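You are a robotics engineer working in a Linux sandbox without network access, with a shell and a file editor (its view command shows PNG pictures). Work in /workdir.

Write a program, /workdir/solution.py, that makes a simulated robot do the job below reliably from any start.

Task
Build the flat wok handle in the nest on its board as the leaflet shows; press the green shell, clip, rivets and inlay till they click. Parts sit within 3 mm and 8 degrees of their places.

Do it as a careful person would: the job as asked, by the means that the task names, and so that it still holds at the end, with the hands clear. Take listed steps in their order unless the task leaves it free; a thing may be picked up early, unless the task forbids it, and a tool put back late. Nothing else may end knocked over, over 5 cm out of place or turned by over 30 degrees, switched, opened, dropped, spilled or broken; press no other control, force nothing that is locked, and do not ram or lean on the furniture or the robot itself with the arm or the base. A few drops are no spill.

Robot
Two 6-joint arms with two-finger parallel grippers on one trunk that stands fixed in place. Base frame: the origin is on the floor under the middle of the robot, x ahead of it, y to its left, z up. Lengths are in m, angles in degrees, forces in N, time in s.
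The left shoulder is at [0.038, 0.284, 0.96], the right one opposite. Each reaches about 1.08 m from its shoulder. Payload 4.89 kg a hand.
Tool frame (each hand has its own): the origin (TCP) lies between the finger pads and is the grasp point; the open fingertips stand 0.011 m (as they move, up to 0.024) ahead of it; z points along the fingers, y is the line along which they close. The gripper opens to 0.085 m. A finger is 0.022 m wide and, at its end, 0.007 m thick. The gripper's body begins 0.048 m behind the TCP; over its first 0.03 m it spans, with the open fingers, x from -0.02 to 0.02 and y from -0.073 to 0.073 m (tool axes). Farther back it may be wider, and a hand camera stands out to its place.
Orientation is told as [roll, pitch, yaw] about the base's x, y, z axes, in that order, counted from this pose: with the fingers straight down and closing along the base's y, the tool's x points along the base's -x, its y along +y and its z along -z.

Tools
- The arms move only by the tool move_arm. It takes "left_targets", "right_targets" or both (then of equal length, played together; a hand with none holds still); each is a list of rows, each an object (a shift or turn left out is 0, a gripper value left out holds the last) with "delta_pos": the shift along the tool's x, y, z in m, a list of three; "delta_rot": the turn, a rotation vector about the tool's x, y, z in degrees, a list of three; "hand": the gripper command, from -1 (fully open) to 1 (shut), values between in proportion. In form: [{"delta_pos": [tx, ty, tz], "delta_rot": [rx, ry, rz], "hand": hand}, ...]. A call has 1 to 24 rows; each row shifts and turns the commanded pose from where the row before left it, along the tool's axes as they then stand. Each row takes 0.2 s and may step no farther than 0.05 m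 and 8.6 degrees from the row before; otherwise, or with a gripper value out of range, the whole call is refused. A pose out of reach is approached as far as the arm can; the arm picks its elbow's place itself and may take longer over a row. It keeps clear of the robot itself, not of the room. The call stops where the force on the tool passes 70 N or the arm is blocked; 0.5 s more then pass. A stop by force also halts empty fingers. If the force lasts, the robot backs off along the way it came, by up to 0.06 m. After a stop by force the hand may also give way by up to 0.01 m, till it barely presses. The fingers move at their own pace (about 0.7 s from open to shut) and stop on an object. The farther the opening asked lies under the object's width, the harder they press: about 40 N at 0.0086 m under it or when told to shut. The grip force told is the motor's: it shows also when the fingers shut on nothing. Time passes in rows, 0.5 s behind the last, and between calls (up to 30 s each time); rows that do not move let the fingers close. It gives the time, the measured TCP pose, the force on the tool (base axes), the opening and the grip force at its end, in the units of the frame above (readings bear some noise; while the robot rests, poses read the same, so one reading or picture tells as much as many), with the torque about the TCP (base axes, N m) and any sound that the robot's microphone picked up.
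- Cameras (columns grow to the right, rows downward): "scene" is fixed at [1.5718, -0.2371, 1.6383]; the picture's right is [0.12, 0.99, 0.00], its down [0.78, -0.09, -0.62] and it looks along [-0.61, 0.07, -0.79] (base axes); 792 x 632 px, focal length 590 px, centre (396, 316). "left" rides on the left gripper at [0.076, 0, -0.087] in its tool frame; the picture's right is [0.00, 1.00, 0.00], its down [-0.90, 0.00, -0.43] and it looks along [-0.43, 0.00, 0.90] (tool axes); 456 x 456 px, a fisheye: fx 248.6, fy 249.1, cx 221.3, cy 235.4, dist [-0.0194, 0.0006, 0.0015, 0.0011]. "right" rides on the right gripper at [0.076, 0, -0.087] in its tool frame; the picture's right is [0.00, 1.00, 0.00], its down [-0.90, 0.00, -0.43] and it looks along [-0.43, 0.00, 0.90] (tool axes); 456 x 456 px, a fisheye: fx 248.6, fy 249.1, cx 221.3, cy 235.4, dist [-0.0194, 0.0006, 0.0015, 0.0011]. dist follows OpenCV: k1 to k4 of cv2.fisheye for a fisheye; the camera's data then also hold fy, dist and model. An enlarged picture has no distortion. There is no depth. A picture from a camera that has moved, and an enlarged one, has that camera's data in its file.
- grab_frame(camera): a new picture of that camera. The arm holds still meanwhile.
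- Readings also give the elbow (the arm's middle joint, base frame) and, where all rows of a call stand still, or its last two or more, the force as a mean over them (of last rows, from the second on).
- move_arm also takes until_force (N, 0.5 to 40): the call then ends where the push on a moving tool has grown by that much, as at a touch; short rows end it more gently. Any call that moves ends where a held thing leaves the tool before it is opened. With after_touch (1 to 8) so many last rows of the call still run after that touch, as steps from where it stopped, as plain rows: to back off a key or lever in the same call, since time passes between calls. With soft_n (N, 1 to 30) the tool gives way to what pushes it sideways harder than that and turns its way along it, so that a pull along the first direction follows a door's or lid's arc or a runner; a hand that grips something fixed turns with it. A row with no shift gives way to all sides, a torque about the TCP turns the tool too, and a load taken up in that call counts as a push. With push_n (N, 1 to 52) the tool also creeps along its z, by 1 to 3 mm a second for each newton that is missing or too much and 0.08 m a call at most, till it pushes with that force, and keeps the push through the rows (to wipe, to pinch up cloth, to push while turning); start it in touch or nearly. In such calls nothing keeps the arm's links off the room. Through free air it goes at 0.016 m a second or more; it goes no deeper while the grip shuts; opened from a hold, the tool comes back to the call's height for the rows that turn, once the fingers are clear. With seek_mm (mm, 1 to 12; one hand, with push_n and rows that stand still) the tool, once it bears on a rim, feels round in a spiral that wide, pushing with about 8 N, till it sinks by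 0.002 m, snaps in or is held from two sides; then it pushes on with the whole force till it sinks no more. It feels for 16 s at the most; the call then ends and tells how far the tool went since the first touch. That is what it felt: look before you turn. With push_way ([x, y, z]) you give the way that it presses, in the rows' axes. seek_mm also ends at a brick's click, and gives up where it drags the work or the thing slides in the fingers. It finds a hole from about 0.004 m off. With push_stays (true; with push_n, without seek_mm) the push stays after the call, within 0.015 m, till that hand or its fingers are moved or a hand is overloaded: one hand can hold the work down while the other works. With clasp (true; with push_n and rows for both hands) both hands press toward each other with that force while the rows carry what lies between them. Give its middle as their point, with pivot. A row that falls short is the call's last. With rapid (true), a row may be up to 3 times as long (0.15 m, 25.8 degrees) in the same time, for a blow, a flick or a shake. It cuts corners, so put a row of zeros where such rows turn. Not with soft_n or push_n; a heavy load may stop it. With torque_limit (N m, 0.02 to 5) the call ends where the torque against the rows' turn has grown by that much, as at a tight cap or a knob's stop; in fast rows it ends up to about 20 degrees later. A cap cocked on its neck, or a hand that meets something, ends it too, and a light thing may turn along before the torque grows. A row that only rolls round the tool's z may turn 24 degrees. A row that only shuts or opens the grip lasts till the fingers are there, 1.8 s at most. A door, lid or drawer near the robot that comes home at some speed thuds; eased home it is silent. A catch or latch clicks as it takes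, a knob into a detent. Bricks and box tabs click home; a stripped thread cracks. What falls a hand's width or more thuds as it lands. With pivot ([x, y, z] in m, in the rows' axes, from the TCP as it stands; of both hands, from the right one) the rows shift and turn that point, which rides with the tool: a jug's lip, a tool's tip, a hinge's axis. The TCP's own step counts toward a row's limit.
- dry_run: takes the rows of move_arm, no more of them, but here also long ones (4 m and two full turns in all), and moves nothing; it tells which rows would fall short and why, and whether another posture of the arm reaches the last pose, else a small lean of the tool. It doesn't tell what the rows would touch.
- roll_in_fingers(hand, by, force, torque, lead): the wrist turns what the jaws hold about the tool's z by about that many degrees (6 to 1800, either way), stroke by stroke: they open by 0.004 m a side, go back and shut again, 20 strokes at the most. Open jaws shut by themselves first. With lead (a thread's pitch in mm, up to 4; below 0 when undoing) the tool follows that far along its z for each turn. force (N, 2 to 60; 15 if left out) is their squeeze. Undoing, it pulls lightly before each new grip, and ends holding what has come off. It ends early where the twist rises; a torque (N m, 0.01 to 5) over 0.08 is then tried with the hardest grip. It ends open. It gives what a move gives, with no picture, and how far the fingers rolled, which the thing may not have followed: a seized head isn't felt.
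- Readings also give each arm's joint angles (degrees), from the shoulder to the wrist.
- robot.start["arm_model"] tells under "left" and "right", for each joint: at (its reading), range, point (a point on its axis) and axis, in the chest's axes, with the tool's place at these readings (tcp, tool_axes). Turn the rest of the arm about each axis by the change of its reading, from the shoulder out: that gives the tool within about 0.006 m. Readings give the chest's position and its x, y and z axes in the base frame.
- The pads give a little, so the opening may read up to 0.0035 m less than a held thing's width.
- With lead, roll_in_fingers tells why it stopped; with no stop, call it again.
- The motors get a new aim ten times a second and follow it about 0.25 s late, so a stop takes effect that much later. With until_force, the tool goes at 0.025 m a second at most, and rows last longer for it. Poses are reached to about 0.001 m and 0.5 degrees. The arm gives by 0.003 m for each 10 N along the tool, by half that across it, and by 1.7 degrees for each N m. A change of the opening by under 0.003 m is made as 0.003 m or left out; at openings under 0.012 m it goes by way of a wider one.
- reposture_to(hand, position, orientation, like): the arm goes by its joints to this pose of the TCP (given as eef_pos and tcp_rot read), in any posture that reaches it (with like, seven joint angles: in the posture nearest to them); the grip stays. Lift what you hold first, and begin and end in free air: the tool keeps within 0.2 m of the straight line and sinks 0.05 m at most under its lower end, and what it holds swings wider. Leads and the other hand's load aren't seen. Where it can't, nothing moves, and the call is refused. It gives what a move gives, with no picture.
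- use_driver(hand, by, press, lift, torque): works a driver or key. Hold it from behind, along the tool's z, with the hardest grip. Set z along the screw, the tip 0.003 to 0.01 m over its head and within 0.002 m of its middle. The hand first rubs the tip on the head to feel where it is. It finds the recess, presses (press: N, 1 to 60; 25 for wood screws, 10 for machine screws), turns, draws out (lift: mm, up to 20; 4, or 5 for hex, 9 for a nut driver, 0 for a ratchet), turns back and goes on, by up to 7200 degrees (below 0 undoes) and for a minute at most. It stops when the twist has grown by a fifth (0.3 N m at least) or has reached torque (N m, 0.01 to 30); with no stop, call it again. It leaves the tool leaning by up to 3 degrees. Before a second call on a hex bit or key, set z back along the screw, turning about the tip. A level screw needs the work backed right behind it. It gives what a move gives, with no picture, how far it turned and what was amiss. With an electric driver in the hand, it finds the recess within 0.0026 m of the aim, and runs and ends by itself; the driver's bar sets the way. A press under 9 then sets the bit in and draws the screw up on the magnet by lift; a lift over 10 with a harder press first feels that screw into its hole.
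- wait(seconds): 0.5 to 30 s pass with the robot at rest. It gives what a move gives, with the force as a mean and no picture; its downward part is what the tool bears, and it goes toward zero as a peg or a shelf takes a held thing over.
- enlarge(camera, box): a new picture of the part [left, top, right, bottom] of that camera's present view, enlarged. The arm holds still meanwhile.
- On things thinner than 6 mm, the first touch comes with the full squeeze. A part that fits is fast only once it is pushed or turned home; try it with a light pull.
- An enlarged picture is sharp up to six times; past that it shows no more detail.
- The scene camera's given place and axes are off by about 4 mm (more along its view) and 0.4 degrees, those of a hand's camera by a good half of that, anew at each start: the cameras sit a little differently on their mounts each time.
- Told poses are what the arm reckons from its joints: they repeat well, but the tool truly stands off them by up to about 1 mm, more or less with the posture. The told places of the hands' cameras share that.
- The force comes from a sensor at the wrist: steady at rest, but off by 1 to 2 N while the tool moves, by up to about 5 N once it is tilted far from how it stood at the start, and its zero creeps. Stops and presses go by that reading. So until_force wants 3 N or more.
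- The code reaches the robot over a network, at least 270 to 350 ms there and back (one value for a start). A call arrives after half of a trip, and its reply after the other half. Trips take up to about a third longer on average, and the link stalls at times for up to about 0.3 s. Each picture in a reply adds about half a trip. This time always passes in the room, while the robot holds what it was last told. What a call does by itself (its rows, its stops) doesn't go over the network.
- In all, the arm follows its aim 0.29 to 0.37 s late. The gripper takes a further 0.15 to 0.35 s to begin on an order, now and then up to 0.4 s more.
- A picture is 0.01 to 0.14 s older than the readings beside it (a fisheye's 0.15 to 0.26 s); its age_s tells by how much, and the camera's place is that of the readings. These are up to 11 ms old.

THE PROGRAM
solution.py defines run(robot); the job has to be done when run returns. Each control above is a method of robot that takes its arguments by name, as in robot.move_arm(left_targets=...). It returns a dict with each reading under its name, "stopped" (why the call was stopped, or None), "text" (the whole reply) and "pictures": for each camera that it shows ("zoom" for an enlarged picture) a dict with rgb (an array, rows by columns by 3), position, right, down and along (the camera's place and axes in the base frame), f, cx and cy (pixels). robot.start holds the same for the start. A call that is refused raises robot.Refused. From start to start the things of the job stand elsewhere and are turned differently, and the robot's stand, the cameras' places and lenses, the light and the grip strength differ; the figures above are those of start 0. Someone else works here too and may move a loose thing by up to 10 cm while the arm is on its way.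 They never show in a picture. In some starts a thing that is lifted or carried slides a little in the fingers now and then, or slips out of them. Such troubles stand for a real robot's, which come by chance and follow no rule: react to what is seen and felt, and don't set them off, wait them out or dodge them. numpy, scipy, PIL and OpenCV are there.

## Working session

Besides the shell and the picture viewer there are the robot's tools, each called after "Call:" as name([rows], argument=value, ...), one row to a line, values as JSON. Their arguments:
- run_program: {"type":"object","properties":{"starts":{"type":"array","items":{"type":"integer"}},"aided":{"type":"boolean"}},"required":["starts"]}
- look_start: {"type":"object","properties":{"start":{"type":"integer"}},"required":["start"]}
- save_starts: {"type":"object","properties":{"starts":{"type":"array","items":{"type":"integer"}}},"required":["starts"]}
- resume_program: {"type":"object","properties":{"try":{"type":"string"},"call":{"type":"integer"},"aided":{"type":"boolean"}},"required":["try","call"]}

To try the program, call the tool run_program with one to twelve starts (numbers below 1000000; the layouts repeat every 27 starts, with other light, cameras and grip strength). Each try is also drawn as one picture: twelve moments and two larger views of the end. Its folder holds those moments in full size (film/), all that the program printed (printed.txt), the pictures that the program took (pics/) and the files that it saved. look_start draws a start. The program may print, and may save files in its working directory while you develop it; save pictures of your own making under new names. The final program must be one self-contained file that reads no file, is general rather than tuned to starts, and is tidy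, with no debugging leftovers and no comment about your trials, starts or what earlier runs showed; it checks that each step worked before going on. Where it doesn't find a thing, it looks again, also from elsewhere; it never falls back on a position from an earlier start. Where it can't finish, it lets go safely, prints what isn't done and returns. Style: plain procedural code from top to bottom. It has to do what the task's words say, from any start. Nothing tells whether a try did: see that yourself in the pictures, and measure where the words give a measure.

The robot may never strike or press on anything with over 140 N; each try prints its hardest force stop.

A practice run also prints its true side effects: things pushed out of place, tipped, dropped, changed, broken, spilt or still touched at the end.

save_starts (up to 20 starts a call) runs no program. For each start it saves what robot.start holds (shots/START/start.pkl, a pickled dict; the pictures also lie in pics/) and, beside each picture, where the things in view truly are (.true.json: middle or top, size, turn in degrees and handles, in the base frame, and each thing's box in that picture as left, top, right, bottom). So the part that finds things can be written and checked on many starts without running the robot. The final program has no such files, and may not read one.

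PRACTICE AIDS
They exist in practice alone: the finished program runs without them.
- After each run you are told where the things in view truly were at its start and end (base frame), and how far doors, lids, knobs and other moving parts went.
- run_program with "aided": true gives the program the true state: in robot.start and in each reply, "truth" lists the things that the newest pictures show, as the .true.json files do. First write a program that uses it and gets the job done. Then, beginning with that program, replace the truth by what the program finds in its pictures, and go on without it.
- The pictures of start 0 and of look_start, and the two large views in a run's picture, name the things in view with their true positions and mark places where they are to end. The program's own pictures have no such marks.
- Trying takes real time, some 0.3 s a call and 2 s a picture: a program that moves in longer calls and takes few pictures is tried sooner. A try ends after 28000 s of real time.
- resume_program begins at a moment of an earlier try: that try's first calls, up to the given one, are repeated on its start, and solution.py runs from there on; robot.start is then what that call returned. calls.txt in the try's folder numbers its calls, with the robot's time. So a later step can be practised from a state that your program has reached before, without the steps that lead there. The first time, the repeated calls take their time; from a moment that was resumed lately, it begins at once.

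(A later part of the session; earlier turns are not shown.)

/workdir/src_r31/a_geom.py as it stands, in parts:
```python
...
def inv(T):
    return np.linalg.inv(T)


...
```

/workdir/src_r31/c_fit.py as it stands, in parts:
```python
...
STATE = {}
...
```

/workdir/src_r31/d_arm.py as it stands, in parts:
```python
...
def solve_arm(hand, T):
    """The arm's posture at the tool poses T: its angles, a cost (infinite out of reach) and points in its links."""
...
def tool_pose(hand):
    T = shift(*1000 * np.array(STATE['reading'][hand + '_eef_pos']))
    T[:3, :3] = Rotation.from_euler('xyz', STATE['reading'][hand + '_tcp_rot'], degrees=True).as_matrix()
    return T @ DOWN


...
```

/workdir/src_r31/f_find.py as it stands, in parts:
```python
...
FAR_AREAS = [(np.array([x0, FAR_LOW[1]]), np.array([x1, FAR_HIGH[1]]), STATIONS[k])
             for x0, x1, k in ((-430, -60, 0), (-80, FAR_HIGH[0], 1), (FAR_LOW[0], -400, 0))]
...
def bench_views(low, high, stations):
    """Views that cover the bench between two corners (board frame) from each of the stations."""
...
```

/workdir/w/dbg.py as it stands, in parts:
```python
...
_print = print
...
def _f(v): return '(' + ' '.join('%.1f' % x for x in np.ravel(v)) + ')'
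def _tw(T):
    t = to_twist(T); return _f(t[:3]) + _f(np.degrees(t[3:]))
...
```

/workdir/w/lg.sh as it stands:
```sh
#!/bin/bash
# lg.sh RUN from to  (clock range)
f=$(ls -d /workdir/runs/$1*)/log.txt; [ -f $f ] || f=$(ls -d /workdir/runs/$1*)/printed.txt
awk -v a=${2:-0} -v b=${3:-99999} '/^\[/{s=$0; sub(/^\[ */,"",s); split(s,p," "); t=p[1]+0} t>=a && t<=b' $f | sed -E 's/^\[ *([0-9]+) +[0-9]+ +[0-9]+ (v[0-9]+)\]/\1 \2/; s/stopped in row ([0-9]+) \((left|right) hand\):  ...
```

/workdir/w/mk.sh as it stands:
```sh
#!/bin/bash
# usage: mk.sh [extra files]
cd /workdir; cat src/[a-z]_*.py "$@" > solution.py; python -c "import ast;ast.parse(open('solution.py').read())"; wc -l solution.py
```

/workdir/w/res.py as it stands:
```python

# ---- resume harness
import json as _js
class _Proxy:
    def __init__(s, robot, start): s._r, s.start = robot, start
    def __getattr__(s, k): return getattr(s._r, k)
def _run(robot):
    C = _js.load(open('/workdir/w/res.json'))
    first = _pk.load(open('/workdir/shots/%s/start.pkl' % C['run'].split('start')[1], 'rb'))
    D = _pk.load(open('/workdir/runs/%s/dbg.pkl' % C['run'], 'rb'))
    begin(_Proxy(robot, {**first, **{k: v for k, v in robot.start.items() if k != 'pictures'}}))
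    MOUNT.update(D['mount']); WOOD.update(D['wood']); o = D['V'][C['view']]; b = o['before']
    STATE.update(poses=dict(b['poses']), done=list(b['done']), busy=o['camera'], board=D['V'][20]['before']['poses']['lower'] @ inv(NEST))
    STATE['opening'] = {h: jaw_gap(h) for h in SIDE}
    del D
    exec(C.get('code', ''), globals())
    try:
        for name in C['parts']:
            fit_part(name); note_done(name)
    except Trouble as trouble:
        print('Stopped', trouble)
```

```bash
cd /workdir; cat src/d_arm.py; cat src/b_models.py
```

```text
# ---------------------------------------------------------------- the arms: reach and clearance

SIDE = {'left': -1, 'right': 1}
UPPER_ARM, FOREARM, WRIST_OFFSET, WRIST_LINK, HAND_LENGTH = 425, 392, 133, 100, 242
DOWN = np.diag([-1.0, 1, -1, 1])
FULLY_OPEN = 85.2
TIP_SKIN = 1.4  # how much longer a fingertip looks than it feels


def solve_arm(hand, T):
    """The arm's posture at the tool poses T: its angles, a cost (infinite out of reach) and points in its links."""
    s, x, z = SIDE[hand], T[..., :3, 0], T[..., :3, 2]
    shoulder = STATE['shoulder'][hand]
    wrist = T[..., :3, 3] - HAND_LENGTH * z - shoulder
    radius = np.maximum(np.hypot(wrist[..., 0], wrist[..., 1]), 2 * WRIST_OFFSET)
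    heading = np.arctan2(wrist[..., 1], wrist[..., 0]) - s * np.arcsin(WRIST_OFFSET / radius)
    ahead = np.stack([np.cos(heading), np.sin(heading), 0 * heading], -1)
    across = np.cross(Z, ahead)
    link = unit(np.cross(z, across))
    end = wrist - WRIST_LINK * link
    out, up = dot(end, ahead), end[..., 2]
    stretch = np.hypot(out, up)
    elbow = np.arccos(np.clip((stretch ** 2 - UPPER_ARM ** 2 - FOREARM ** 2) / (2 * UPPER_ARM * FOREARM), -1, 1))
    lift = np.arctan2(out, up) - np.arctan2(FOREARM * np.sin(elbow), UPPER_ARM + FOREARM * np.cos(elbow))
    pitch = np.arctan2(-link[..., 2], dot(link, ahead))
    bend = np.arcsin(np.clip(dot(z, across), -1, 1))
    roll = np.arctan2(dot(np.cross(x, link), z), -dot(link, x))
    angles = np.degrees(np.stack([heading, pitch, bend, roll], -1))
    size, fold = np.abs(angles), np.degrees(lift + elbow - pitch)
    fine = (stretch < 808) & (stretch > 300) & (size[..., 2] < 66) & (size[..., 3] < 170) & (fold > 20) & (fold < 262)
    cost = (np.maximum(stretch - 765, 0) / 35) ** 2 + (np.maximum(size[..., 2] - 40, 0) / 25) ** 2
    cost = cost + (np.maximum(size[..., 3] - 140, 0) / 35) ** 2
    corner = end - s * WRIST_OFFSET * across
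    knee = UPPER_ARM * (np.sin(lift)[..., None] * ahead + np.cos(lift)[..., None] * Z)
    links = [wrist, (wrist + end) / 2, end, (end + corner) / 2]
    links += [corner + k * (knee - corner) for k in (-0.1, 0, 0.15, 0.3, 0.5)]
    return {'angles': angles, 'cost': np.where(fine, cost, np.inf), 'links': np.stack(links, -2) + shoulder}


def tool_axes(heading, pitch, bend, roll):
    return turn(Z, heading) @ turn(Y, pitch) @ turn(X, bend) @ DOWN @ turn(Z, roll)


def tip_ahead(opening):
    """How far the fingertips stand ahead of the TCP."""
    return np.sqrt(57.15 ** 2 - (opening / 2 - 4.9) ** 2) - 33.2


def finger_solids(opening):
    h, tip = opening / 2, tip_ahead(opening)
    return [v * [1, s, 1] for s in (1, -1)
            for v in (box(-11, 11, h, h + 6.5, tip - 36, tip), box(-7.5, 7.5, h + 6.5, h + 13, tip - 44, tip - 5))]


def pad_model(opening):
    h, tip = opening / 2 + 0.2, tip_ahead(opening) + TIP_SKIN
    pad = np.array([[x, y, z] for z, x in rounded(tip - 37.4, tip, 10.95, 0, 4.7, 3) for y in (h, h + 6.7)])
    seam = np.array([[10.95, h + 1.55, tip - 37.2], [10.95, h + 1.55, tip - 3]])
    links = [box(-7.5, 7.5, h + 6.7, h + 13, tip - 45, tip - 6.5), box(-8, 8, h + 3, h + 16, tip - 70, tip - 38)]
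    sides = np.array([[1, 1, 1], [1, -1, 1]])
    return make_model('neutral', [(pad * s, 0) for s in sides], [(seam * s, X) for s in sides], 1.5,
                      [link * s for link in links for s in sides])


def palm_solids(opening):
    h, tip = opening / 2, tip_ahead(opening) + TIP_SKIN
    outline = [(15, h, tip - 38), (15, h + 12, tip - 35), (15, h + 33, tip - 42), (19.5, 64 + h / 4, -60),
               (19.5, 64 + h / 4, -92), (19.5, 0, -92)]
    linkage = np.array([[s * x, y, z] for x, y, z in outline for s in (1, -1)])
    return [linkage, linkage * [1, -1, 1], box(-15, 15, -25, 25, -100, -48)]


def surface_points(vertices, spacing):
    """Points spread over the surface of a convex solid."""
    points = []
    for a, b, c in vertices[ConvexHull(vertices).simplices]:
        n = int(np.ceil(max(np.linalg.norm([b - a, c - a, c - b], axis=1)) / spacing))
        i, j = np.triu_indices(n + 1)
        points.append(a + np.outer(i, b - a) / n + np.outer(n - j, c - a) / n)
    points = np.vstack([vertices] + points)
    first = np.unique(np.round(points / (0.8 * spacing)), axis=0, return_index=True)[1]
    return np.vstack([vertices, points[first]])


WRIST_POINTS = np.vstack([surface_points(v, 14) for v in (
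    lathe(0, 0, [(39, -100), (41, -290)]), box(-58, -30, -16, 16, -120, -82), box(39, 99, -17, 17, -125, -83))])
BALL = 58 * unit(np.array([[x, y, z] for x in (-1, 0, 1) for y in (-1, 0, 1) for z in (-1, 0, 1) if x or y or z]))
HAND_POINTS = {}


def hand_points(opening):
    """Points on the fingers, and on the rest of the hand, in the tool's frame."""
    key = round(opening)
    if key not in HAND_POINTS:
        HAND_POINTS[key] = (np.vstack([surface_points(v, 2.5) for v in finger_solids(key)]),
                            np.vstack([surface_points(v, 8) for v in palm_solids(key)] + [WRIST_POINTS]))
    return HAND_POINTS[key]


MAP_CORNER, MAP_SIZE = np.array([-700, -400]), np.array([1400, 1000])


def raise_map(heights, vertices):
    planes = planes_of(vertices)
    x0, y0 = np.clip(np.floor(vertices[:, :2].min(0) - MAP_CORNER), 0, MAP_SIZE).astype(int)
    x1, y1 = np.clip(np.ceil(vertices[:, :2].max(0) - MAP_CORNER) + 1, 0, MAP_SIZE).astype(int)
    x, y = np.arange(x0, x1)[:, None] + MAP_CORNER[0], np.arange(y0, y1) + MAP_CORNER[1]
    top, bottom = np.full((x1 - x0, y1 - y0), 1e4), np.full((x1 - x0, y1 - y0), -1e4)
    for a, b, c, d in planes:
        level = -(a * x + b * y + d) / (c if abs(c) > 1e-6 else 1e-6)
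        top, bottom = (np.minimum(top, level), bottom) if c > -1e-6 else (top, np.maximum(bottom, level))
    np.maximum(heights[x0:x1, y0:y1], np.where(top >= bottom, top, -1e4), out=heights[x0:x1, y0:y1], casting='unsafe')


def height_map(solids, under=None):
    heights = np.full(MAP_SIZE, -500, np.float32) if under is None else under.copy()
    for vertices in solids:
        raise_map(heights, vertices)
    return heights


GROUND_MAP = height_map(GROUND)
FIXED_MAP = height_map(CLUTTER, GROUND_MAP)


def solids_of(poses):
    """The solids of the parts at these poses, in the board's frame."""
    to_board = inv(STATE['board'])
    return [apply(to_board @ T, v) for name, T in poses.items() for v in MODELS[kind_of(name)]['solids']]


def survey_map(poses):
    """Heights over the board with the parts at these poses: as they are, and widened by 1, 3 and 8 mm."""
    exact = height_map(solids_of(poses), FIXED_MAP)
    near, roomy, wide = (cv2.dilate(exact, cv2.getStructuringElement(cv2.MORPH_ELLIPSE, (n, n))) for n in (3, 7, 17))
    return {'exact': exact, 'near': near, 'roomy': roomy, 'wide': wide}


def kind_of(name):
    return name.split()[0]


def on_board(points):
    return apply(inv(STATE['board']), points)


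def map_at(table, points):
    """What a map of the bench holds at points of the base frame."""
    cell = np.clip(np.round(on_board(points)[..., :2] - MAP_CORNER).astype(int), 0, MAP_SIZE - 1)
    return table[cell[..., 0], cell[..., 1]]


def heights_above(heights, points):
    return points[..., 2] - BENCH_HEIGHT - map_at(heights, points)


def arm_clearance(hand, T, heights):
    return heights_above(heights, solve_arm(hand, T)['links'][:, None] + BALL).min() - 15


def clearance(hand, T, heights):
    """The least height of the hand, its load and the arm over a height map."""
    if STATE['board'] is None:
        return T[2, 3] - HIGH_ABOVE_BENCH
    points, load = list(hand_points(STATE['opening'][hand])), STATE['load']
    if load is not None and load['hand'] == hand:
        points.append(apply(load['pose'], MODELS[load['kind']]['edges'][:, :3]))
    return min(heights_above(heights, apply(T, np.vstack(points))).min(), arm_clearance(hand, T, heights))


# ---------------------------------------------------------------- moving

BENCH_HEIGHT, HIGH_ABOVE_BENCH = 759, 960


class Trouble(Exception):
    """A step did not work as planned."""


class Missing(Trouble):
    """A part is nowhere to be seen."""


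def begin(robot):
    start = robot.start
    chest = frame(*start['chest axes'], 1000 * np.array(start['chest position']))
    STATE.update(robot=robot, reading=start, board=None, load=None, poses={}, done=[], clicked=False, busy=None)
    STATE['shoulder'] = {hand: apply(chest, 1000 * np.array(start['arm_model'][hand]['point'][0])) for hand in SIDE}
    STATE['aim'] = {hand: tool_pose(hand) for hand in SIDE}
    STATE['opening'] = {hand: FULLY_OPEN for hand in SIDE}
    MOUNT.update({camera: np.eye(4) for camera in MOUNT})
    WOOD.clear()


def tool_pose(hand):
    T = shift(*1000 * np.array(STATE['reading'][hand + '_eef_pos']))
    T[:3, :3] = Rotation.from_euler('xyz', STATE['reading'][hand + '_tcp_rot'], degrees=True).as_matrix()
    return T @ DOWN


def jaw_gap(hand):
    return 1000 * STATE['reading'][hand + '_width']


def listen(reply):
    sounds = reply['text'].partition('heard:')[2]
    STATE['clicked'] |= 'snap' in sounds or 'click' in sounds


def send(hand, rows, **options):
    reply = STATE['robot'].move_arm(**{hand + '_targets': rows}, **options)
    STATE['reading'] = reply
    listen(reply)
    if STATE['load'] is not None and 'left the tool' in (reply['stopped'] or ''):
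        STATE['load']['lost'] = True
    return reply


def follow(hand, poses, step=40, **options):
    """Moves the tool through the poses in rows of at most step mm; says whether it went all the way."""
    rows, here = [], STATE['aim'][hand]
    for goal in poses:
        move = to_twist(inv(here) @ goal)
        count = int(max(1, np.ceil(np.linalg.norm(move[:3]) / step), np.ceil(turn_between(here, goal) / 8.4)))
        part = from_twist(move / count)
        for _ in range(count):
            rows.append({'delta_pos': (part[:3, 3] / 1000).tolist(),
                         'delta_rot': np.degrees(move[3:] / count).tolist()})
            part[:3, 3] = part[:3, :3].T @ part[:3, 3]
        here = goal
    for first in range(0, len(rows), 24):
        if send(hand, rows[first:first + 24], **options)['stopped']:
            break
    arrived = not STATE['reading']['stopped'] and is_near(tool_pose(hand), here, 8, 4)
    STATE['aim'][hand] = here if arrived else tool_pose(hand)
    return arrived


def set_opening(hand, opening):
    if abs(opening - STATE['opening'][hand]) > 0.5:
        send(hand, [{'hand': float(np.clip(1 - 2 * opening / FULLY_OPEN, -1, 1))}])
        STATE['opening'][hand] = opening


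def upper_hull(values):
    """The lowest arch over a row of values."""
    n = len(values)
    corners = [0]
    while corners[-1] < n - 1:
        i = corners[-1]
        corners.append(i + 1 + int(np.argmax((values[i + 1:] - values[i]) / np.arange(1, n - i))))
    return np.interp(np.arange(n), corners, values[corners])


def plan_path(hand, start, goal, heights, pull, haste):
    """Poses from start to goal that arch over what is in the way, or None if some are out of reach.

    The path is drawn toward the shoulder by pull mm; with haste above 0 the tool turns early, below 0 late.
    """
    a, b = solve_arm(hand, start)['angles'], solve_arm(hand, goal)['angles']
    swing = Rotation.from_matrix(np.array([tool_axes(*(a + t * (b - a)))[:3, :3] for t in np.linspace(0, 1, 9)]))
    degrees = np.degrees((swing[:-1].inv() * swing[1:]).magnitude().sum()) * (1 + abs(haste))
    step = 45 if STATE['load'] is None else 30
    count = int(max(2, np.ceil((np.linalg.norm(goal[:3, 3] - start[:3, 3]) + 2 * pull) / step), np.ceil(degrees / 7.8)))
    path = []
    for t in np.linspace(0, 1, 3 * count + 1):
        T = tool_axes(*(a + (t + haste * t * (1 - t)) * (b - a)))
        T[:3, 3] = start[:3, 3] + t * (goal[:3, 3] - start[:3, 3])
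        T[:3, 3] += pull * np.sin(np.pi * t) * unit((STATE['shoulder'][hand] - T[:3, 3]) * [1, 1, 0])
        path.append(T)
    lifts, path = [max(0, 12 - clearance(hand, T, heights)) for T in path], np.array(path[::3])
    path[:, 2, 3] = upper_hull(path[:, 2, 3] + [max(lifts[max(3 * i - 2, 0):3 * i + 3]) for i in range(count + 1)])
    path = path[int(path[0, 2, 3] < start[2, 3] + 1):count + int(path[-1, 2, 3] > goal[2, 3] + 1)]
    return [*path, goal] if np.isfinite(solve_arm(hand, path)['cost']).all() else None


def travel(hand, goal):
    """Takes the hand to a pose in free air, with the other hand out of the way."""
    if STATE['busy'] not in (None, hand):
        park(STATE['busy'])
    STATE['busy'] = hand
    maps = {} if STATE['board'] is None else survey_map(STATE['poses'])
    for margin, pull, haste in product(('wide', 'roomy'), (0, 30, 70, 130, 200), (0, 1, -1)):
        path = plan_path(hand, STATE['aim'][hand], goal, maps.get(margin), pull, haste)
        if path is not None:
            break
    else:
        raise Trouble('there is no free way for the %s hand' % hand)
    if not follow(hand, path, 49):
        slipped = STATE['load'] is not None and STATE['load']['lost']
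        raise Trouble('it slipped out of the fingers' if slipped else 'the %s hand was stopped on its way' % hand)


def park(hand):
    STATE['busy'] = hand
    travel(hand, shift(420, -480 * SIDE[hand], 1090) @ DOWN)
    STATE['busy'] = None


# ---------------------------------------------------------------- taking pictures

CAMERA = frame(Y, [-0.9023, 0, -0.4311], [-0.4311, 0, 0.9023], [76, 0, -87])
VIEW_AXES = np.array([turn(Z, azimuth) @ turn(Y, lean) @ turn(Z, yaw - azimuth) @ DOWN for yaw in range(0, 360, 15)
                      for lean in (0, 15, 30, 45) for azimuth in range(0, 360, 30 if lean else 360)])


def take_view(hand, points, margin=0):
    """An enlarged picture from the hand's camera that holds these points and margin mm round them."""
    lens = STATE['robot'].start['pictures'][hand]
    points = (np.reshape(points, (-1, 1, 3)) + margin / 58 * BALL).reshape(-1, 3)
    q = apply(inv(tool_pose(hand) @ CAMERA @ MOUNT[hand]), points)
    angle = np.arctan2(np.hypot(q[:, 0], q[:, 1]), q[:, 2])
    angle *= 1 + sum(k * angle ** (2 * i + 2) for i, k in enumerate(lens['dist']))
    pixels = unit(q[:, :2]) * angle[:, None] * [lens['f'], lens['fy']] + [lens['cx'], lens['cy']]
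    size = np.array(lens['rgb'].shape[1::-1])
    low, high = np.clip(pixels.min(0), 40, size - 40), np.clip(pixels.max(0), 40, size - 40)
    half = np.maximum((high - low) / 2, 36)
    corners = np.r_[(low + high) / 2 - half, (low + high) / 2 + half]
    reply = STATE['robot'].enlarge(camera=hand, box=corners.tolist())
    listen(reply)
    view = make_view(reply['pictures']['zoom'], hand)
    tool = STATE['aim'][hand] = view['told'] @ inv(CAMERA)
    gap = jaw_gap(hand)
    solids = [v + TIP_SKIN * Z for v in finger_solids(gap)] + palm_solids(gap)
    view['screens'] = [planes_of(apply(tool, v)) - [0, 0, 0, 0.8] for v in solids]
    return view


def viewpoint(hand, target, toward, distance, facing=None, rays=(-5, 8, 20)):
    """The handiest tool pose whose camera sees the target from about that way and distance, and its cost."""
    aims = unit(np.array([[-np.tan(np.radians(b)), side, 1] for b in rays for side in (-0.3, 0, 0.3)]))
    T = np.repeat(VIEW_AXES, len(aims), axis=0)
    aims = np.tile(aims, (len(VIEW_AXES), 1))
    T[:, :3, 3] = target - np.einsum('nij,nj->ni', T[:, :3, :3], CAMERA[:3, 3] + distance * aims)
    arm = solve_arm(hand, T)
    ray = np.einsum('nij,nj->ni', T[:, :3, :3], aims)
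    cost = arm['cost'] + (angle_between(-ray, toward) / 8) ** 2 + (angle_between(T[:, :3, 2], -Z) / 45) ** 2
    cost += 2 * aims[:, 1] ** 2
    if facing is None:
        cost += np.abs(arm['angles'] - solve_arm(hand, STATE['aim'][hand])['angles']).max(1) / 50
        cost += (arm['angles'][:, 3] / 150) ** 2
    else:
        cost += (angle_between(T[:, :3, 1] * [1, 1, 0], np.cross(Z, facing)) / 20) ** 2
    heights = survey_map(STATE['poses'])['wide']
    for i in np.argsort(cost)[:400]:
        if np.isfinite(cost[i]) and clearance(hand, T[i], heights) > 15:
            return T[i], cost[i]
    return None, np.inf


def look_from(hand, target, toward, distance, **options):
    """Brings the camera to where it sees the target from about that way (board's axes), farther off if need be."""
    toward = STATE['board'][:3, :3] @ toward
    best, least = None, np.inf
    for farther in (1, 1.4, 2):
        T, cost = viewpoint(hand, target, toward, distance * farther, **options)
        if cost + 4 * (farther - 1) < least:
            best, least = T, cost + 4 * (farther - 1)
        if least < 5:
            break
    if best is None:
        raise Trouble('the %s camera finds no place to look from' % hand)
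    travel(hand, best)


# ---------------------------------------------------------------- the parts, the board and what stands round it

STRIPE_PITCH = 4.9


def lower_shell_model():
    outer, inner = rounded(-82.6, 82.6, 17.6, 0, 14.6, 4), rounded(-82.6, 79.85, 14.85, 0, 11.85, 4)
    solids = [(prism(outer, 0, 4.1), 0), (lathe(66.1, 0, [(11.15, 4.1), (11.15, 8.5)]), 0)]
    solids += [(box(-82.6, 68, s * 14.85, s * 17.6, 0, 8.55), 0.4) for s in (1, -1)]
    solids += [(prism([*outer[i:i + 2], *inner[i:i + 2]], 0, 8.55), 0.4) for i in range(5, 14)]
    solids += [(lathe(x, 0, [(3.9, 4.1), (3.9, 11.9), (2.6, 14.45)]), 0) for x in (-63.8, -37.8)]
    solids += [(box(x - 1.5, x + 1.5, -14.85, 14.85, 4.1, 8.5), 0.4) for x in (-17.1, 31.55)]
    nest = [box(-30, 50, s * 19, s * 27.5, 0, 5) for s in (1, -1)] + [box(83.6, 93, -12, 12, 0, 4.5)]
    nest += [box(-91.6, -83.4, s * 4, s * 16, 0, 3.5) for s in (1, -1)]
    return make_model('neutral', solids, [(circle(66.1, 0, 8.5, 8.5), Z)], 2, nest)


def green_shell_model():
    solids = [(prism(rounded(-83, 83, 18, 1, 15, 4), 12, 14.4), 0.3),
              (prism(rounded(68, 83, 18, 0, 15, 4), 0, 12), 0.3)]
    solids += [(box(-83, 68, s * 15, s * 18, 0, 12), 0.3) for s in (1, -1)]
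    solids += [(box(-23.8, 49.8, s * 12.3, s * 13.8, 14.4, 15.6), 0) for s in (1, -1)]
    solids += [(box(13 + s * 35.3, 13 + s * 36.8, -12.3, 12.3, 14.4, 15.6), 0) for s in (1, -1)]
    holes = [circle(-64.05, 0, 14.4, 3.65), circle(-38.05, 0, 14.4, 3.65), circle(66.1, 0, 14.4, 8.35)]
    return make_model('green', solids, [(line, Z) for line in holes], 2)


def tang_model():
    flange = np.array([[x, s * y, z] for x in (-36.5, -34.45) for s in (1, -1)
                       for y, z in ((11, 0), (23.45, 13.1), (23.45, 27))])
    lines = [(circle(x, 0, z, 4.68), n) for x in (-0.5, 25.5) for z, n in ((2.8, Z), (0, -Z))]
    lines += [(circle(z, y, x, 2.5, 12)[:, ::-1], n) for x, n in ((-36.5, -X), (-34.45, X))
              for y, z in ((17, 20.1), (-17, 20.1), (0, 8.1))]
    return make_model('pale', [(prism(rounded(-34.45, 36.5, 11, 0, 4.1, 2), 0, 2.8), 0), (flange, 0)], lines, 1.3)


def white_block_model():
    holes = [(circle(x, 0, s * 5.85, 4.68), s * Z) for x in (13, -13) for s in (1, -1)]
    return make_model('pale', [(prism(rounded(-24, 24, 11.5, 3.05, 3.05, 2), -5.85, 5.85), 0.3)], holes, 1.2)


def balance_block_model():
    return make_model('pale', [(box(-22, 22, -13.5, 13.5, -7, 7), 1.8)], [], 1.2)


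def liner_model():
    tube = lathe(0, 0, [(7.2, -9.6), (7.65, -9.1), (7.65, 8.55), (6.75, 9.6)])
    return make_model('brass', [(tube, 0)], [(circle(0, 0, s * 9.6, 5.4), s * Z) for s in (1, -1)], 1)


def clip_model():
    legs = [(box(-5, 5, s * 18.45, s * 20.4, -10.9, 9.1), 0.5) for s in (1, -1)]
    return make_model('pale', [(box(-5, 5, -20.4, 20.4, 9.1, 10.9), 0.5)] + legs, [], 1)


def rivet_model():
    head = lathe(0, 0, [(6, 0), (6, 5.85), (5.75, 6.4), (5.1, 6.65)])
    return make_model('black', [(head, 0), (lathe(0, 0, [(3.35, 0), (3.35, -6.4), (2.1, -8.05)]), 0)], [], 0.8)


def inlay_model():
    stripes = [(np.array([[x - 3.75, -8.55, 3], [x - 2, -8.55, 3], [x + 3.75, 8.55, 3], [x + 2, 8.55, 3]]), Z)
               for x in STRIPE_PITCH * np.arange(-6, 7)]
    return dict(make_model('red', [(box(-35, 35, -12, 12, -3, 3), 0.8)], stripes, 2), least=310)


MODELS = {'lower': lower_shell_model(), 'tang': tang_model(), 'white': white_block_model(),
          'balance': balance_block_model(), 'liner': liner_model(), 'green': green_shell_model(),
          'clip': clip_model(), 'rivet': rivet_model(), 'inlay': inlay_model()}

# The board's frame: origin in the middle of its top, x from the handle's neck to its eye, z up.
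NEST = shift(125, -45, 0)
BOARD_HALF, BOARD_THICKNESS = np.array([250, 110]), 9
GROUND = [box(-250, 250, -110, 110, -9, 0), box(-700, 800, -146, 800, -60, -9), box(-214, -136, -78, -62, 0, 9),
          lathe(-90, -70, [(8.3, 0), (8.3, 10)]), lathe(-40, -70, [(8.3, 0), (8.3, 10)])]
CLUTTER = [np.array([[x, y, z] for x in (297, 800) for y, z in ((-95, -9), (18, 275), (58, 275), (85, -9))]),
           lathe(-143, 327, [(90, -9), (163, 60), (163, 85)]), box(100, 300, 185, 500, -9, 70),
           box(270, 800, 140, 500, -9, 160), box(-700, -300, 230, 500, -9, 150), box(-700, 800, 460, 800, -9, 450)]
```

```bash
cd /workdir; ls runs | tail -12; W=200 w/lg.sh 031_start336 | grep -n -B8 -A3 "stopped on its way" | head -70
```

```text
030_start325
030_start326
030_start327
031_start328
031_start329
031_start330
031_start331
031_start332
031_start333
031_start334
031_start335
031_start336
133-606 v127    handle 0.50 (0.4 -0.2) 05
134-606 v127 HEAP rivet 1 [('(38.0 -48.3 19.8)', '81', '0.23'), ('(37.7 -46.1 18.0)', '101', '0.20')]
135-606 v127 confirm rivet 1 False 0.38 misfit (22.8 4.9 71.5)(-22.8 -1.7 4.4)
136-620 v129 HEAP rivet 1 [('(38.3 -46.7 23.1)', '36', '0.16'), ('(37.9 -48.3 20.9)', '75', '0.14'), ('(38.7 -48.3 21.7)', '80', '0.14')]
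137-666 v151 HEAP rivet 1 [('(-340.5 -153.6 -8.6)', '104', '0.00'), ('(-339.3 -154.9 -11.2)', '111', '0.00'), ('(-340.6 -154.1 -8.4)', '105', '0.00')]
138-666 v151 confirm rivet 1 False 0.10 (-335.1 -148.7 -1.6) tilt 180
139-698 v161 HEAP rivet 1 [('(135.6 244.0 76.5)', '94', '0.19'), ('(172.6 239.9 78.4)', '116', '0.15'), ('(171.5 241.6 78.0)', '115', '0.15')]
140-698 v161 confirm rivet 1 False 0.19 (161.1 254.4 -3.6) tilt 67
141:712 v0 !! The first rivet: the left hand was stopped on its way.
142-724 v163   whole   handle 0.62 (-0.3 -0.1) 06
143-733 v175 survey {'lower': '(126.2 -45.4 0)', 'tang': '(62.8 -46.3 4.1)', 'white': '(75.7 -46.0 13.3)', 'balance': '(133.5 -45.3 9.2)', 'liner': '(192.8 -45.0 14.1)', 'green': '(126.2 -45.4 9.0)', 'cli
144-771 v193   whole   handle 0.49 (0.0 0.3) 03
--
152-804 v199 confirm rivet 1 False 0.26 misfit (22.4 5.2 70.3)(-22.4 -1.9 4.7)
153-819 v203   whole   handle 0.49 (0.0 0) 05
154-819 v203    handle 0.50 (0.4 0) 01
155-819 v203 HEAP rivet 1 [('(37.0 -48.0 20.7)', '78', '0.24'), ('(37.2 -47.7 18.9)', '98', '0.18')]
156-819 v203 confirm rivet 1 False 0.40 misfit (22.9 4.9 73.4)(-22.9 -2.0 4.4)
157-833 v205 HEAP rivet 1 [('(38.4 -46.8 23.6)', '36', '0.16'), ('(38.7 -47.4 22.2)', '80', '0.15'), ('(38.5 -45.8 24.9)', '67', '0.15')]
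158-896 v235 HEAP rivet 1 [('(171.6 244.9 76.0)', '63', '0.16'), ('(135.5 229.3 76.7)', '108', '0.15'), ('(135.3 229.7 77.3)', '114', '0.14')]
159-896 v235 confirm rivet 1 False 0.16 (160.6 254.4 -2.4) tilt 94
160:913 v0 !! The first rivet: the left hand was stopped on its way.
161-947 v253   whole   handle 0.49 (-0.1 0.1) 0.11
162-947 v253    handle 0.51 (-0.1 0) 07
163-947 v253 HEAP rivet 1 [('(38.4 -47.4 13.1)', '27', '0.25'), ('(38.1 -48.0 14.1)', '41', '0.24'), ('(38.1 -47.8 13.8)', '43', '0.24')]
--
169-981 v259 confirm rivet 1 False 0.23 misfit (22.1 5.0 70.9)(-22.1 -2.0 4.5)
170-997 v263   whole   handle 0.49 (0 0) 02
171-997 v263    handle 0.50 (0.5 -0.2) 03
172-997 v263 HEAP rivet 1 [('(37.2 -47.9 20.3)', '78', '0.24'), ('(37.9 -48.2 20.3)', '79', '0.22'), ('(37.3 -46.8 18.5)', '99', '0.15')]
173-997 v263 confirm rivet 1 False 0.38 misfit (22.7 5.0 71.4)(-22.7 -1.8 4.5)
174-1011 v265 HEAP rivet 1 [('(39.8 -45.1 21.9)', '90', '0.13'), ('(38.6 -45.8 23.7)', '88', '0.13'), ('(38.4 -45.8 24.3)', '68', '0.13')]
175-1073 v295 HEAP rivet 1 [('(171.4 245.0 76.2)', '65', '0.15'), ('(170.4 243.0 76.8)', '112', '0.15'), ('(135.6 229.1 77.2)', '111', '0.15')]
176-1073 v295 confirm rivet 1 False 0.15 (160.4 254.3 -2.5) tilt 94
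177:1088 v0 !! The first rivet: the left hand was stopped on its way.
178-1098 v297   whole   handle 0.61 (0 0.2) 09
179-1107 v309 survey {'lower': '(126.4 -44.9 0)', 'tang': '(63.0 -45.9 4.1)', 'white': '(75.9 -45.6 13.3)', 'balance': '(133.8 -44.9 9.2)', 'liner': '(193.0 -44.6 14.1)', 'green': '(126.4 -44.9 9.0)', 'cl
180-1141 v327   whole   handle 0.49 (-0.2 -0.1) 03
--
192-1179 v337 confirm rivet 1 False 0.40 misfit (22.8 4.7 70.8)(-22.8 -1.5 4.2)
193-1191 v339 HEAP rivet 1 [('(38.5 -48.8 23.4)', '64', '0.17'), ('(38.7 -47.3 22.4)', '80', '0.17'), ('(38.7 -47.3 23.0)', '79', '0.17')]
194-1235 v361 HEAP rivet 1 [('(-338.0 -153.2 -6.1)', '54', '0.00'), ('(-338.1 -155.0 -9.2)', '51', '0.00'), ('(-338.4 -154.8 -8.4)', '69', '0.00')]
195-1235 v361 confirm rivet 1 False 09 (-334.1 -146.6 -1.6) tilt 180
196-1265 v371 HEAP rivet 1 [('(135.1 229.4 76.7)', '108', '0.16'), ('(171.4 242.1 77.7)', '114', '0.15'), ('(171.4 242.1 77.9)', '114', '0.14')]
197-1265 v371 confirm rivet 1 False 0.16 (160.2 254.4 -2.5) tilt 94
198-1279 v373 HEAP rivet 1 [('(110.9 227.8 76.1)', '105', '0.26'), ('(122.5 229.0 75.9)', '63', '0.19'), ('(114.7 223.9 75.8)', '112', '0.18')]
199-1279 v373 confirm rivet 1 False 0.26 (136.0 253.0 -3.7) tilt 67
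200:1293 v0 !! The first rivet: the left hand was stopped on its way.
201-1324 v391   whole   handle 0.49 (0.1 0.2) 07
202-1324 v391    handle 0.49 (0.2 -0.1) 02
203-1324 v391 HEAP rivet 1 [('(38.3 -48.5 20.5)', '82', '0.26'), ('(38.2 -48.6 20.6)', '83', '0.24'), ('(38.1 -48.4 20.9)', '75', '0.24')]
--
211-1361 v401    handle 0.49 (0.4 -0.1) 04
212-1361 v401 HEAP rivet 1 [('(37.0 -48.1 19.5)', '95', '0.22')]
213-1361 v401 confirm rivet 1 False 0.39 misfit (22.9 4.4 70.0)(-22.9 -1.7 3.9)
214-1372 v403 HEAP rivet 1 [('(39.6 -45.4 23.3)', '73', '0.17'), ('(38.4 -48.4 22.9)', '71', '0.17'), ('(38.6 -48.1 22.3)', '72', '0.16')]
215-1414 v425 HEAP rivet 1 [('(-338.4 -155.3 -8.1)', '68', '0.00'), ('(-337.6 -154.8 -10.4)', '49', '0.00'), ('(-337.7 -153.7 -9.8)', '115', '0.00')]
216-1414 v425 confirm rivet 1 False 09 (-334.1 -147.3 -1.7) tilt 180
217-1446 v435 HEAP rivet 1 [('(171.4 241.7 77.9)', '108', '0.14'), ('(171.1 241.9 78.3)', '114', '0.14'), ('(171.4 241.5 78.5)', '115', '0.14')]
218-1446 v435 confirm rivet 1 False 0.14 (160.5 254.2 -2.5) tilt 94
219:1460 v0 !! The first rivet: the left hand was stopped on its way.
220-1471 v437   whole   handle 0.61 (0 0) 03
221-1481 v449 survey {'lower': '(126.2 -45.1 0)', 'tang': '(62.8 -46.0 4.1)', 'white': '(75.7 -45.7 13.3)', 'balance': '(133.6 -45.1 9.2)', 'liner': '(192.8 -44.8 14.1)', 'green': '(126.2 -45.1 9.0)', 'cl
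222-1514 v467   whole   handle 0.49 (0.2 0.2) 01
--
232-1552 v477    handle 0.51 (0.5 -0.1) 02
233-1552 v477 HEAP rivet 1 [('(37.1 -48.0 20.9)', '78', '0.24'), ('(37.0 -45.8 16.4)', '147', '0.21'), ('(37.3 -46.0 18.7)', '101', '0.19')]
234-1552 v477 confirm rivet 1 False 0.46 misfit (23.1 4.5 71.7)(-23.0 -2.0 4.0)
235-1563 v479 HEAP rivet 1 [('(38.4 -48.8 23.4)', '65', '0.17'), ('(38.3 -48.7 22.7)', '57', '0.17'), ('(38.6 -48.8 23.9)', '70', '0.16')]
236-1603 v501 HEAP rivet 1 [('(-339.5 -155.3 -6.9)', '69', '0.00'), ('(-335.2 -152.7 -8.7)', '108', '0.00'), ('(-338.3 -153.8 -10.1)', '113', '0.00')]
```

```bash
cd /workdir; d=runs/031_start336; ls $d; grep -n -i "stopped\|blocked\|short" $d/calls.txt | grep -v touch | head -20; W=260 w/lg.sh 031_start336 690 715
```

```text
calls.txt
dbg.pkl
film
film.png
log.txt
pics
printed.txt
solution.py
698 v161 HEAP rivet 1 [('(135.6 244.0 76.5)', '94', '0.19'), ('(172.6 239.9 78.4)', '116', '0.15'), ('(171.5 241.6 78.0)', '115', '0.15')]
698 v161 confirm rivet 1 False 0.19 (161.1 254.4 -3.6) tilt 67
712 v0 !! The first rivet: the left hand was stopped on its way.
```

```bash
cd /workdir; cat w/dbg.py; cat w/resat.sh; cat w/c1.py w/c2.py
```

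```text
# ---- development hooks
import pickle as _pk, time as _tm, re as _re, resource as _rs, traceback as _tb
np.set_printoptions(precision=2, suppress=True, linewidth=200)
cv2.setNumThreads(1)
_V, _t0, _out = [], _tm.time(), open('log.txt', 'w')
_print = print
def print(*a, **k):
    _print(*a, **k)
    if not k: _print('[%4.0f 0 0 v0] !!' % STATE['reading']['clock'], *a, file=_out)
def _log(*a): print('[%4.0f %4.0f %3.0f v%d]' % (STATE['reading']['clock'], _tm.time() - _t0, _tm.process_time(), len(_V)), *a, file=_out, flush=True)
def wrist_force(hand): return np.array(STATE['reading'][hand + '_wrist_force'])
def _f(v): return '(' + ' '.join('%.1f' % x for x in np.ravel(v)) + ')'
def _tw(T):
    t = to_twist(T); return _f(t[:3]) + _f(np.degrees(t[3:]))
def _wrap(name, after=None, before=None):
    old = globals()[name]
    def new(*a, **k):
        s = before(*a, **k) if before else None
        r = old(*a, **k)
        if after: after(r, s, *a, **k)
        return r
    globals()[name] = new
def _snap(): return {'poses': dict(STATE['poses']), 'load': STATE['load'] and dict(STATE['load']), 'aim': dict(STATE['aim']), 'done': list(STATE['done'])}
def _view(v, s, hand, *a):
    _V.append({'png': cv2.imencode('.png', v['rgb'])[1], **{k: v[k] for k in ('camera', 'told', 'f', 'centre', 'screens')}, 'by': _tb.extract_stack()[-3].name, 'before': _snap(), 'fits': [], 'gap': jaw_gap(hand)})
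    v['id'] = len(_V) - 1
_wrap('take_view', _view)
def _settled(r, s, model, T, views, *a, **k):
    kind = [n for n, m in MODELS.items() if m is model]
    for v in views:
        if kind and 'id' in v: _V[v['id']]['fits'].append((kind[0], r[0], r[1]))
_wrap('settle', _settled)
_wrap('adjust_mount', lambda r, s, hand, *a: _log('mount', hand, _tw(MOUNT[hand]), 'shell', _f(r[0][:3, 3]), 'score %.2f' % r[1]))
_wrap('survey', lambda r, s, n: _log('survey', {k: _f(on_board(T[:3, 3])) for k, T in STATE['poses'].items()}))
def _best(kind, first): return max([f[2] for v in _V[first:] for f in v['fits'] if f[0] == kind] + [0])
_wrap('confirm', lambda r, s, n, *a: _log('confirm', n, r, '%.2f' % _best(kind_of(n), s), ('misfit ' + _f(deviation(n, STATE['poses'][n])) + _f(apply(inv(place_of(n)), STATE['poses'][n][:3, 3]))) if over_handle(n) else _f(on_board(middle_of(kind_of(n), STATE['poses'][n]))) + ' tilt %.0f' % angle_between(STATE['poses'][n][:3, 2], Z)), lambda n, *a: len(_V))
_wrap('choose_grasp', lambda p, s, n, g, *a: p and _log('plan', n, len(g), a[1], p and '%s cost %.1f w %.0f+%.1f/%.1f lean %.0f>%.0f grip %s' % (p['hand'], p['cost'], p['width'], (p['opening'] - p['width']) / 2, (p['release'] - p['width']) / 2, angle_between((p['from'] @ p['grip'])[:3, 2], -Z), angle_between((p['to'] @ p['grip'])[:3, 2], -Z), _f(inv(p['grip'])[:3, 3]))))
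_wrap('creep', lambda r, s, hand, *a: _log('  creep left %.1f' % r, 'F', _f(wrist_force(hand)), 'gap %.1f' % jaw_gap(hand)))
_wrap('pick_up', lambda r, s, n, p: _log('  picked gap %.1f' % jaw_gap(p['hand']), 'seen %.2f' % _V[-1]['fits'][-1][2], 'off', _f(_V[-1]['fits'][-1][1][:3, 3] - p['from'][:3, 3])))
_wrap('refit_load', lambda r, s, v: _log('  load', _f([f[2] * 10 for f in _V[-1]['fits'][-3:]]), 'moved', _f(STATE['load']['pose'][:3, 3] - s[:3, 3]), _f(np.degrees(to_twist(STATE['load']['pose'] @ inv(s))[3:])), 'SLID' * (STATE['load']['gripped'] is not s)), lambda v: STATE['load']['gripped'])
_wrap('square_up', lambda r, s: _log('squared'))
_wrap('refit_handle', lambda r, s, v, p: _log('  whole' * (p > 2), '  handle %.2f' % _V[v[-1]['id']]['fits'][-1][2], _f(apply(inv(s), STATE['poses']['lower'][:3, 3])[:2]), '%.2f' % np.degrees(to_twist(inv(s) @ STATE['poses']['lower'])[5])), lambda v, p: STATE['poses']['lower'])
_wrap('feel_for_seat', lambda r, s, h, l: _log('  seek moved', _f(apply(inv(STATE['poses']['lower']), STATE['aim'][h][:3, 3]) - s), STATE['reading']['text'].split('\n')[0][:0]), lambda h, l: apply(inv(STATE['poses']['lower']), STATE['aim'][h][:3, 3]))
_wrap('set_board', lambda r, s, T: _log('BOARD', _f(STATE['board'][:3, 3])))
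_wrap('drag', lambda r, s, n: _log('DRAG', n))
_wrap('press', lambda r, s, n: _log('press', n, STATE['clicked']))
_known = _re.compile(r'^(clock|left|right|chest|hardest press)')
def _sent(r, s, hand, rows, **o):
    extra = [l for l in r['text'].split('\n') if l and not _known.match(l)]
    if r['stopped'] or extra: _log('    >', {k: v for k, v in o.items() if k != 'push_way'}, r['stopped'] and r['stopped'].replace('the force on the tool changed by as much as was asked', 'touch')[:60], [l[:200] for l in extra if l != r['stopped']], 'F', _f(wrist_force(hand)))
    elif 'push_n' in o: _log('    push', o['push_n'], _f(tool_pose(hand)[:3, 3]), 'F', _f(wrist_force(hand)))
_wrap('send', _sent)
_wrap('fit_part', lambda r, s, n: _log('DONE', n))
_line_up, _spoilt = line_up, set()
def line_up(place):
    _line_up(place)
    n = STATE['load']['name']
    if INJECT and n in INJECT and n not in _spoilt:
        _spoilt.add(n); _log('INJECT', n); nudge(STATE['load']['hand'], STATE['board'][:3, :3] @ INJECT[n])
INJECT = {}
_wrap('search_heap', lambda r, s, n, v, lo, hi: _log('HEAP', n, [(_f(on_board(middle_of(kind_of(n), T))), '%.0f' % angle_between(T[:3, 2], Z), '%.2f' % c) for T, c in r[:3]]))
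_send, _rng, _dropped, DROPS = send, np.random.default_rng(), [], 0.55
def send(hand, rows, **o):
    L = STATE['load']
    if L and not L['lost'] and not o and len(rows) > 2 and _tb.extract_stack()[-3].name == 'travel' and _tb.extract_stack()[-4].name != 'put_back' and _dropped.count(L['name']) < 1 and _rng.random() < DROPS:
        _dropped.append(L['name']); k = int(_rng.integers(0, len(rows) - 1)); _log('DROP', L['name'], k, len(rows))
        STATE['opening'][hand] = min(L['width'] + 8, FULLY_OPEN); rows = rows[:k + 3]
        rows[k]['hand'] = 1 - 2 * STATE['opening'][hand] / FULLY_OPEN
        r = _send(hand, rows); r['stopped'] = 'dropped on purpose'; L['lost'] = True
        return r
    return _send(hand, rows, **o)
_run = run
def run(robot):
    if int(robot.start['right_eef_pos'][0] * 1e4 + .5) % 2: INJECT.clear()
    try: _run(robot)
    finally:
        _pk.dump({'V': _V, 'mount': MOUNT, 'wood': WOOD, 'board': STATE['board'], 'end': _snap()}, open('dbg.pkl', 'wb'))
        _print('done', len(STATE['done']))
        _log('end', 'done', len(STATE['done']), 'rss', _rs.getrusage(0).ru_maxrss // 1024)
#!/bin/bash
# resat.sh RUN VIEW 'parts json' [codefile]: writes res.json, prints the call to resume at
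python - "$@" <<'P'
import sys,json
run,view=sys.argv[1],int(sys.argv[2])
json.dump({'run':run,'view':view,'parts':json.loads(sys.argv[3]),'code':open(sys.argv[4]).read() if len(sys.argv)>4 else ''},open('/workdir/w/res.json','w'))
calls=[l.split() for l in open(f'/workdir/runs/{run}/calls.txt')]
n=[i for i,c in enumerate(calls) if c[3]=='enlarge'][view]
while calls[n][3]!='move_arm': n-=1
print('resume at',calls[n])
P
/workdir/w/mk.sh /workdir/w/dbg.py /workdir/w/res.py
_follow=follow
def follow(hand,poses,*a,**k):
    start=STATE['aim'][hand]
    r=_follow(hand,poses,*a,**k)
    if not r and not k:
        _print(STATE['reading']['text']); _print('err',_tw(inv(poses[-1])@tool_pose(hand)))
        for T in [start]+list(poses): _print(_f(T[:3,3]),_f(solve_arm(hand,T)['angles']),'%.1f'%solve_arm(hand,T)['cost'])
        raise KeyboardInterrupt
    return r
_fp=fit_part
def fit_part(n):
    try:_fp(n)
    except KeyboardInterrupt: pass
_loc,_first=locate,[1]
def locate(n):
    if _first: _first.pop(); forget(n)
    _loc(n)
```

```bash
cd /workdir; cat w/res.py; sed -i 's/^\(_send, _rng, _dropped, DROPS = .*\), 0.55$/\1, 0/' w/dbg.py; grep -n "DROPS =" w/dbg.py; awk '$3>=695 && $3<=716' runs/031_start336/calls.txt | head -20; head -3 runs/031_start336/calls.txt; ls shots | tr '\n' ' '
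```

```text
# ---- resume harness
import json as _js
class _Proxy:
    def __init__(s, robot, start): s._r, s.start = robot, start
    def __getattr__(s, k): return getattr(s._r, k)
def _run(robot):
    C = _js.load(open('/workdir/w/res.json'))
    first = _pk.load(open('/workdir/shots/%s/start.pkl' % C['run'].split('start')[1], 'rb'))
    D = _pk.load(open('/workdir/runs/%s/dbg.pkl' % C['run'], 'rb'))
    begin(_Proxy(robot, {**first, **{k: v for k, v in robot.start.items() if k != 'pictures'}}))
    MOUNT.update(D['mount']); WOOD.update(D['wood']); o = D['V'][C['view']]; b = o['before']
    STATE.update(poses=dict(b['poses']), done=list(b['done']), busy=o['camera'], board=D['V'][20]['before']['poses']['lower'] @ inv(NEST))
    STATE['opening'] = {h: jaw_gap(h) for h in SIDE}
    del D
    exec(C.get('code', ''), globals())
    try:
        for name in C['parts']:
            fit_part(name); note_done(name)
    except Trouble as trouble:
        print('Stopped', trouble)
64:_send, _rng, _dropped, DROPS = send, np.random.default_rng(), [], 0
1 2.3 s move_arm
2 4.9 s move_arm
3 5.2 s enlarge
0 1 10 11 12 13 14 15 16 17 18 19 2 20 21 22 225 226 229 23 24 25 26 27 28 3 310 311 314 315 316 4 5 6 7 8 9 
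```

Call:
save_starts(starts=[336,335,332,334])

```text
shots/336: start.pkl, pics/000_scene.true.json, pics/000_right.true.json, pics/000_left.true.json
shots/335: start.pkl, pics/000_scene.true.json, pics/000_right.true.json, pics/000_left.true.json
shots/332: start.pkl, pics/000_scene.true.json, pics/000_right.true.json, pics/000_left.true.json
shots/334: start.pkl, pics/000_scene.true.json, pics/000_right.true.json, pics/000_left.true.json
```

```bash
cd /workdir; awk '$2>=685 && $2<=716' runs/031_start336/calls.txt; cat > w/c7.py <<'E'
_follow=follow
def follow(hand,poses,*a,**k):
    start=STATE['aim'][hand]
    r=_follow(hand,poses,*a,**k)
    if not r and not k:
        _print(STATE['reading']['text']); _print('err',_tw(inv(poses[-1])@tool_pose(hand)))
        for T in [start]+list(poses): _print(_f(T[:3,3]),_f(solve_arm(hand,T)['angles']),'%.1f'%solve_arm(hand,T)['cost'])
        raise KeyboardInterrupt
    return r
def fit_part(n):
    try: bench_views(*FAR_AREAS[2])
    except KeyboardInterrupt: pass
E
w/resat.sh 031_start336 160 '["rivet 1"]' w/c7.py
```

```text
357 686.1 s move_arm
358 686.4 s enlarge
359 686.9 s enlarge
360 687.5 s enlarge
361 688.0 s enlarge
362 694.9 s move_arm
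363 695.2 s enlarge
364 697.9 s move_arm
365 698.2 s enlarge
366 710.1 s move_arm
367 712.4 s move_arm
368 713.5 s move_arm
369 715.7 s move_arm
resume at ['364', '697.9', 's', 'move_arm']
2147 solution.py
```

Call:
resume_program(try="031_start336", call=364)

```text
start 336: the program ran to its end; ended at 708 s after 2 calls; force stops 0; side effects: none; picture: runs/033_start336/film.png
truly, at the start (base frame, m): bracket tang middle [0.603, -0.076, 0.772], turned -127.0 degrees; white heat block middle [0.554, 0.076, 0.765], turned -122.0 degrees; balance block middle [0.514, 0.161, 0.766], turned -67.0 degrees; brass hole liner middle [0.594, 0.181, 0.769], turned -172.0 degrees; green upper shell middle [0.813, -0.102, 0.767], turned -32.0 degrees; steel neck clip middle [0.447, 0.03, 0.76], turned -135.0 degrees; black push rivet middle [0.634, -0.119, 0.765], turned -42.0 degrees; black push rivet middle [0.706, -0.002, 0.765], turned 55.0 degrees; red grip inlay middle [0.502, 0.049, 0.771], turned -45.0 degrees; black lower shell middle [0.732, -0.145, 0.766], turned -45.0 degrees; handle parts board middle [0.675, -0.025, 0.759], turned -45.0 degrees; wok handle middle [0.602, 0.447, 0.759], turned -39.0 degrees; speckled wok middle [0.805, 0.308, 0.794], turned -29.0 degrees; flat handle leaflet middle [1.018, -0.365, 0.883], turned -44.0 degrees
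truly, at the end (base frame, m): bracket tang middle [0.687, -0.1, 0.776], turned -44.0 degrees; white heat block middle [0.696, -0.11, 0.772], turned 136.0 degrees; balance block middle [0.737, -0.15, 0.77], turned 135.0 degrees; brass hole liner middle [0.78, -0.191, 0.773], turned 51.0 degrees; green upper shell middle [0.732, -0.145, 0.776], turned -44.0 degrees; steel neck clip middle [0.677, -0.091, 0.774], turned -45.0 degrees; black push rivet middle [0.673, -0.084, 0.774], turned 53.0 degrees; black push rivet middle [0.703, 0.001, 0.765], turned 137.0 degrees; red grip inlay middle [0.502, 0.049, 0.771], turned -45.0 degrees; wok handle middle [0.602, 0.447, 0.759], turned -39.0 degrees
truly, parts that move: tie rod end cap slides from 0 (shut) to 80 (open) mm: -0 at the start, -0 to -0 on the way, -0 at the end
clock: 707.7
left_eef_pos: [0.2802, 0.4753, 1.0841]
left_tcp_rot: [-1.6, -12.1, 36.1]
left_wrist_force: [0.4, -0.7, -0.4]
left_moment: [0.11, 0.04, 0.06]
left_width: 0.0852
left_grasp_force: 0.0
left_joint angles: [-59.0, -57.2, 0.0, 130.6, 83.9, 83.8, -22.5]
left_elbow: [-0.118, 0.1099, 1.1901]
left hand out of reach, approached as far as the arm can: row 6 (row 6: the arm would meet the robot's body; short by 0.009 m and 3.0 degrees)
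right_eef_pos: [0.4205, -0.4797, 1.0919]
right_tcp_rot: [-0.3, 0.0, -0.1]
right_wrist_force: [0.1, 0.0, -0.5]
right_moment: [0.02, 0.03, 0.0]
right_width: 0.026
right_grasp_force: 0.0
right_joint angles: [-30.7, -20.9, 0.0, 114.3, 93.6, 90.2, -30.6]
right_elbow: [-0.067, -0.3371, 1.3572]
left joints allow a turn about the tool's z of: [150.0, -190.0]
chest position: [0.0002, -0.0001, 0.9599]
chest axes: [[1.0, 0.0, -0.0001], [0.0, 1.0, 0.0001], [0.0001, -0.0001, 1.0]]
err (-25.2 -22.9 7.5)(-0.2 2.8 9.0)
(420.4 479.8 1090.5) (30.8 -0.0 0.0 30.8) 0.0
(395.4 478.9 1089.5) (33.3 -2.1 -0.4 26.8) 0.0
(370.4 477.9 1088.5) (36.3 -4.2 -0.9 23.3) 0.0
(345.4 477.0 1087.5) (39.9 -6.2 -1.6 20.5) 0.0
(320.4 476.0 1086.5) (40.0 -8.3 -2.0 14.0) 0.0
(295.4 475.1 1085.5) (40.0 -10.5 -2.3 7.6) 0.0
(270.4 474.1 1084.5) (39.9 -12.6 -2.4 1.0) 0.0
(245.4 473.2 1083.5) (39.5 -14.8 -2.5 -5.8) 0.0
done 7
```

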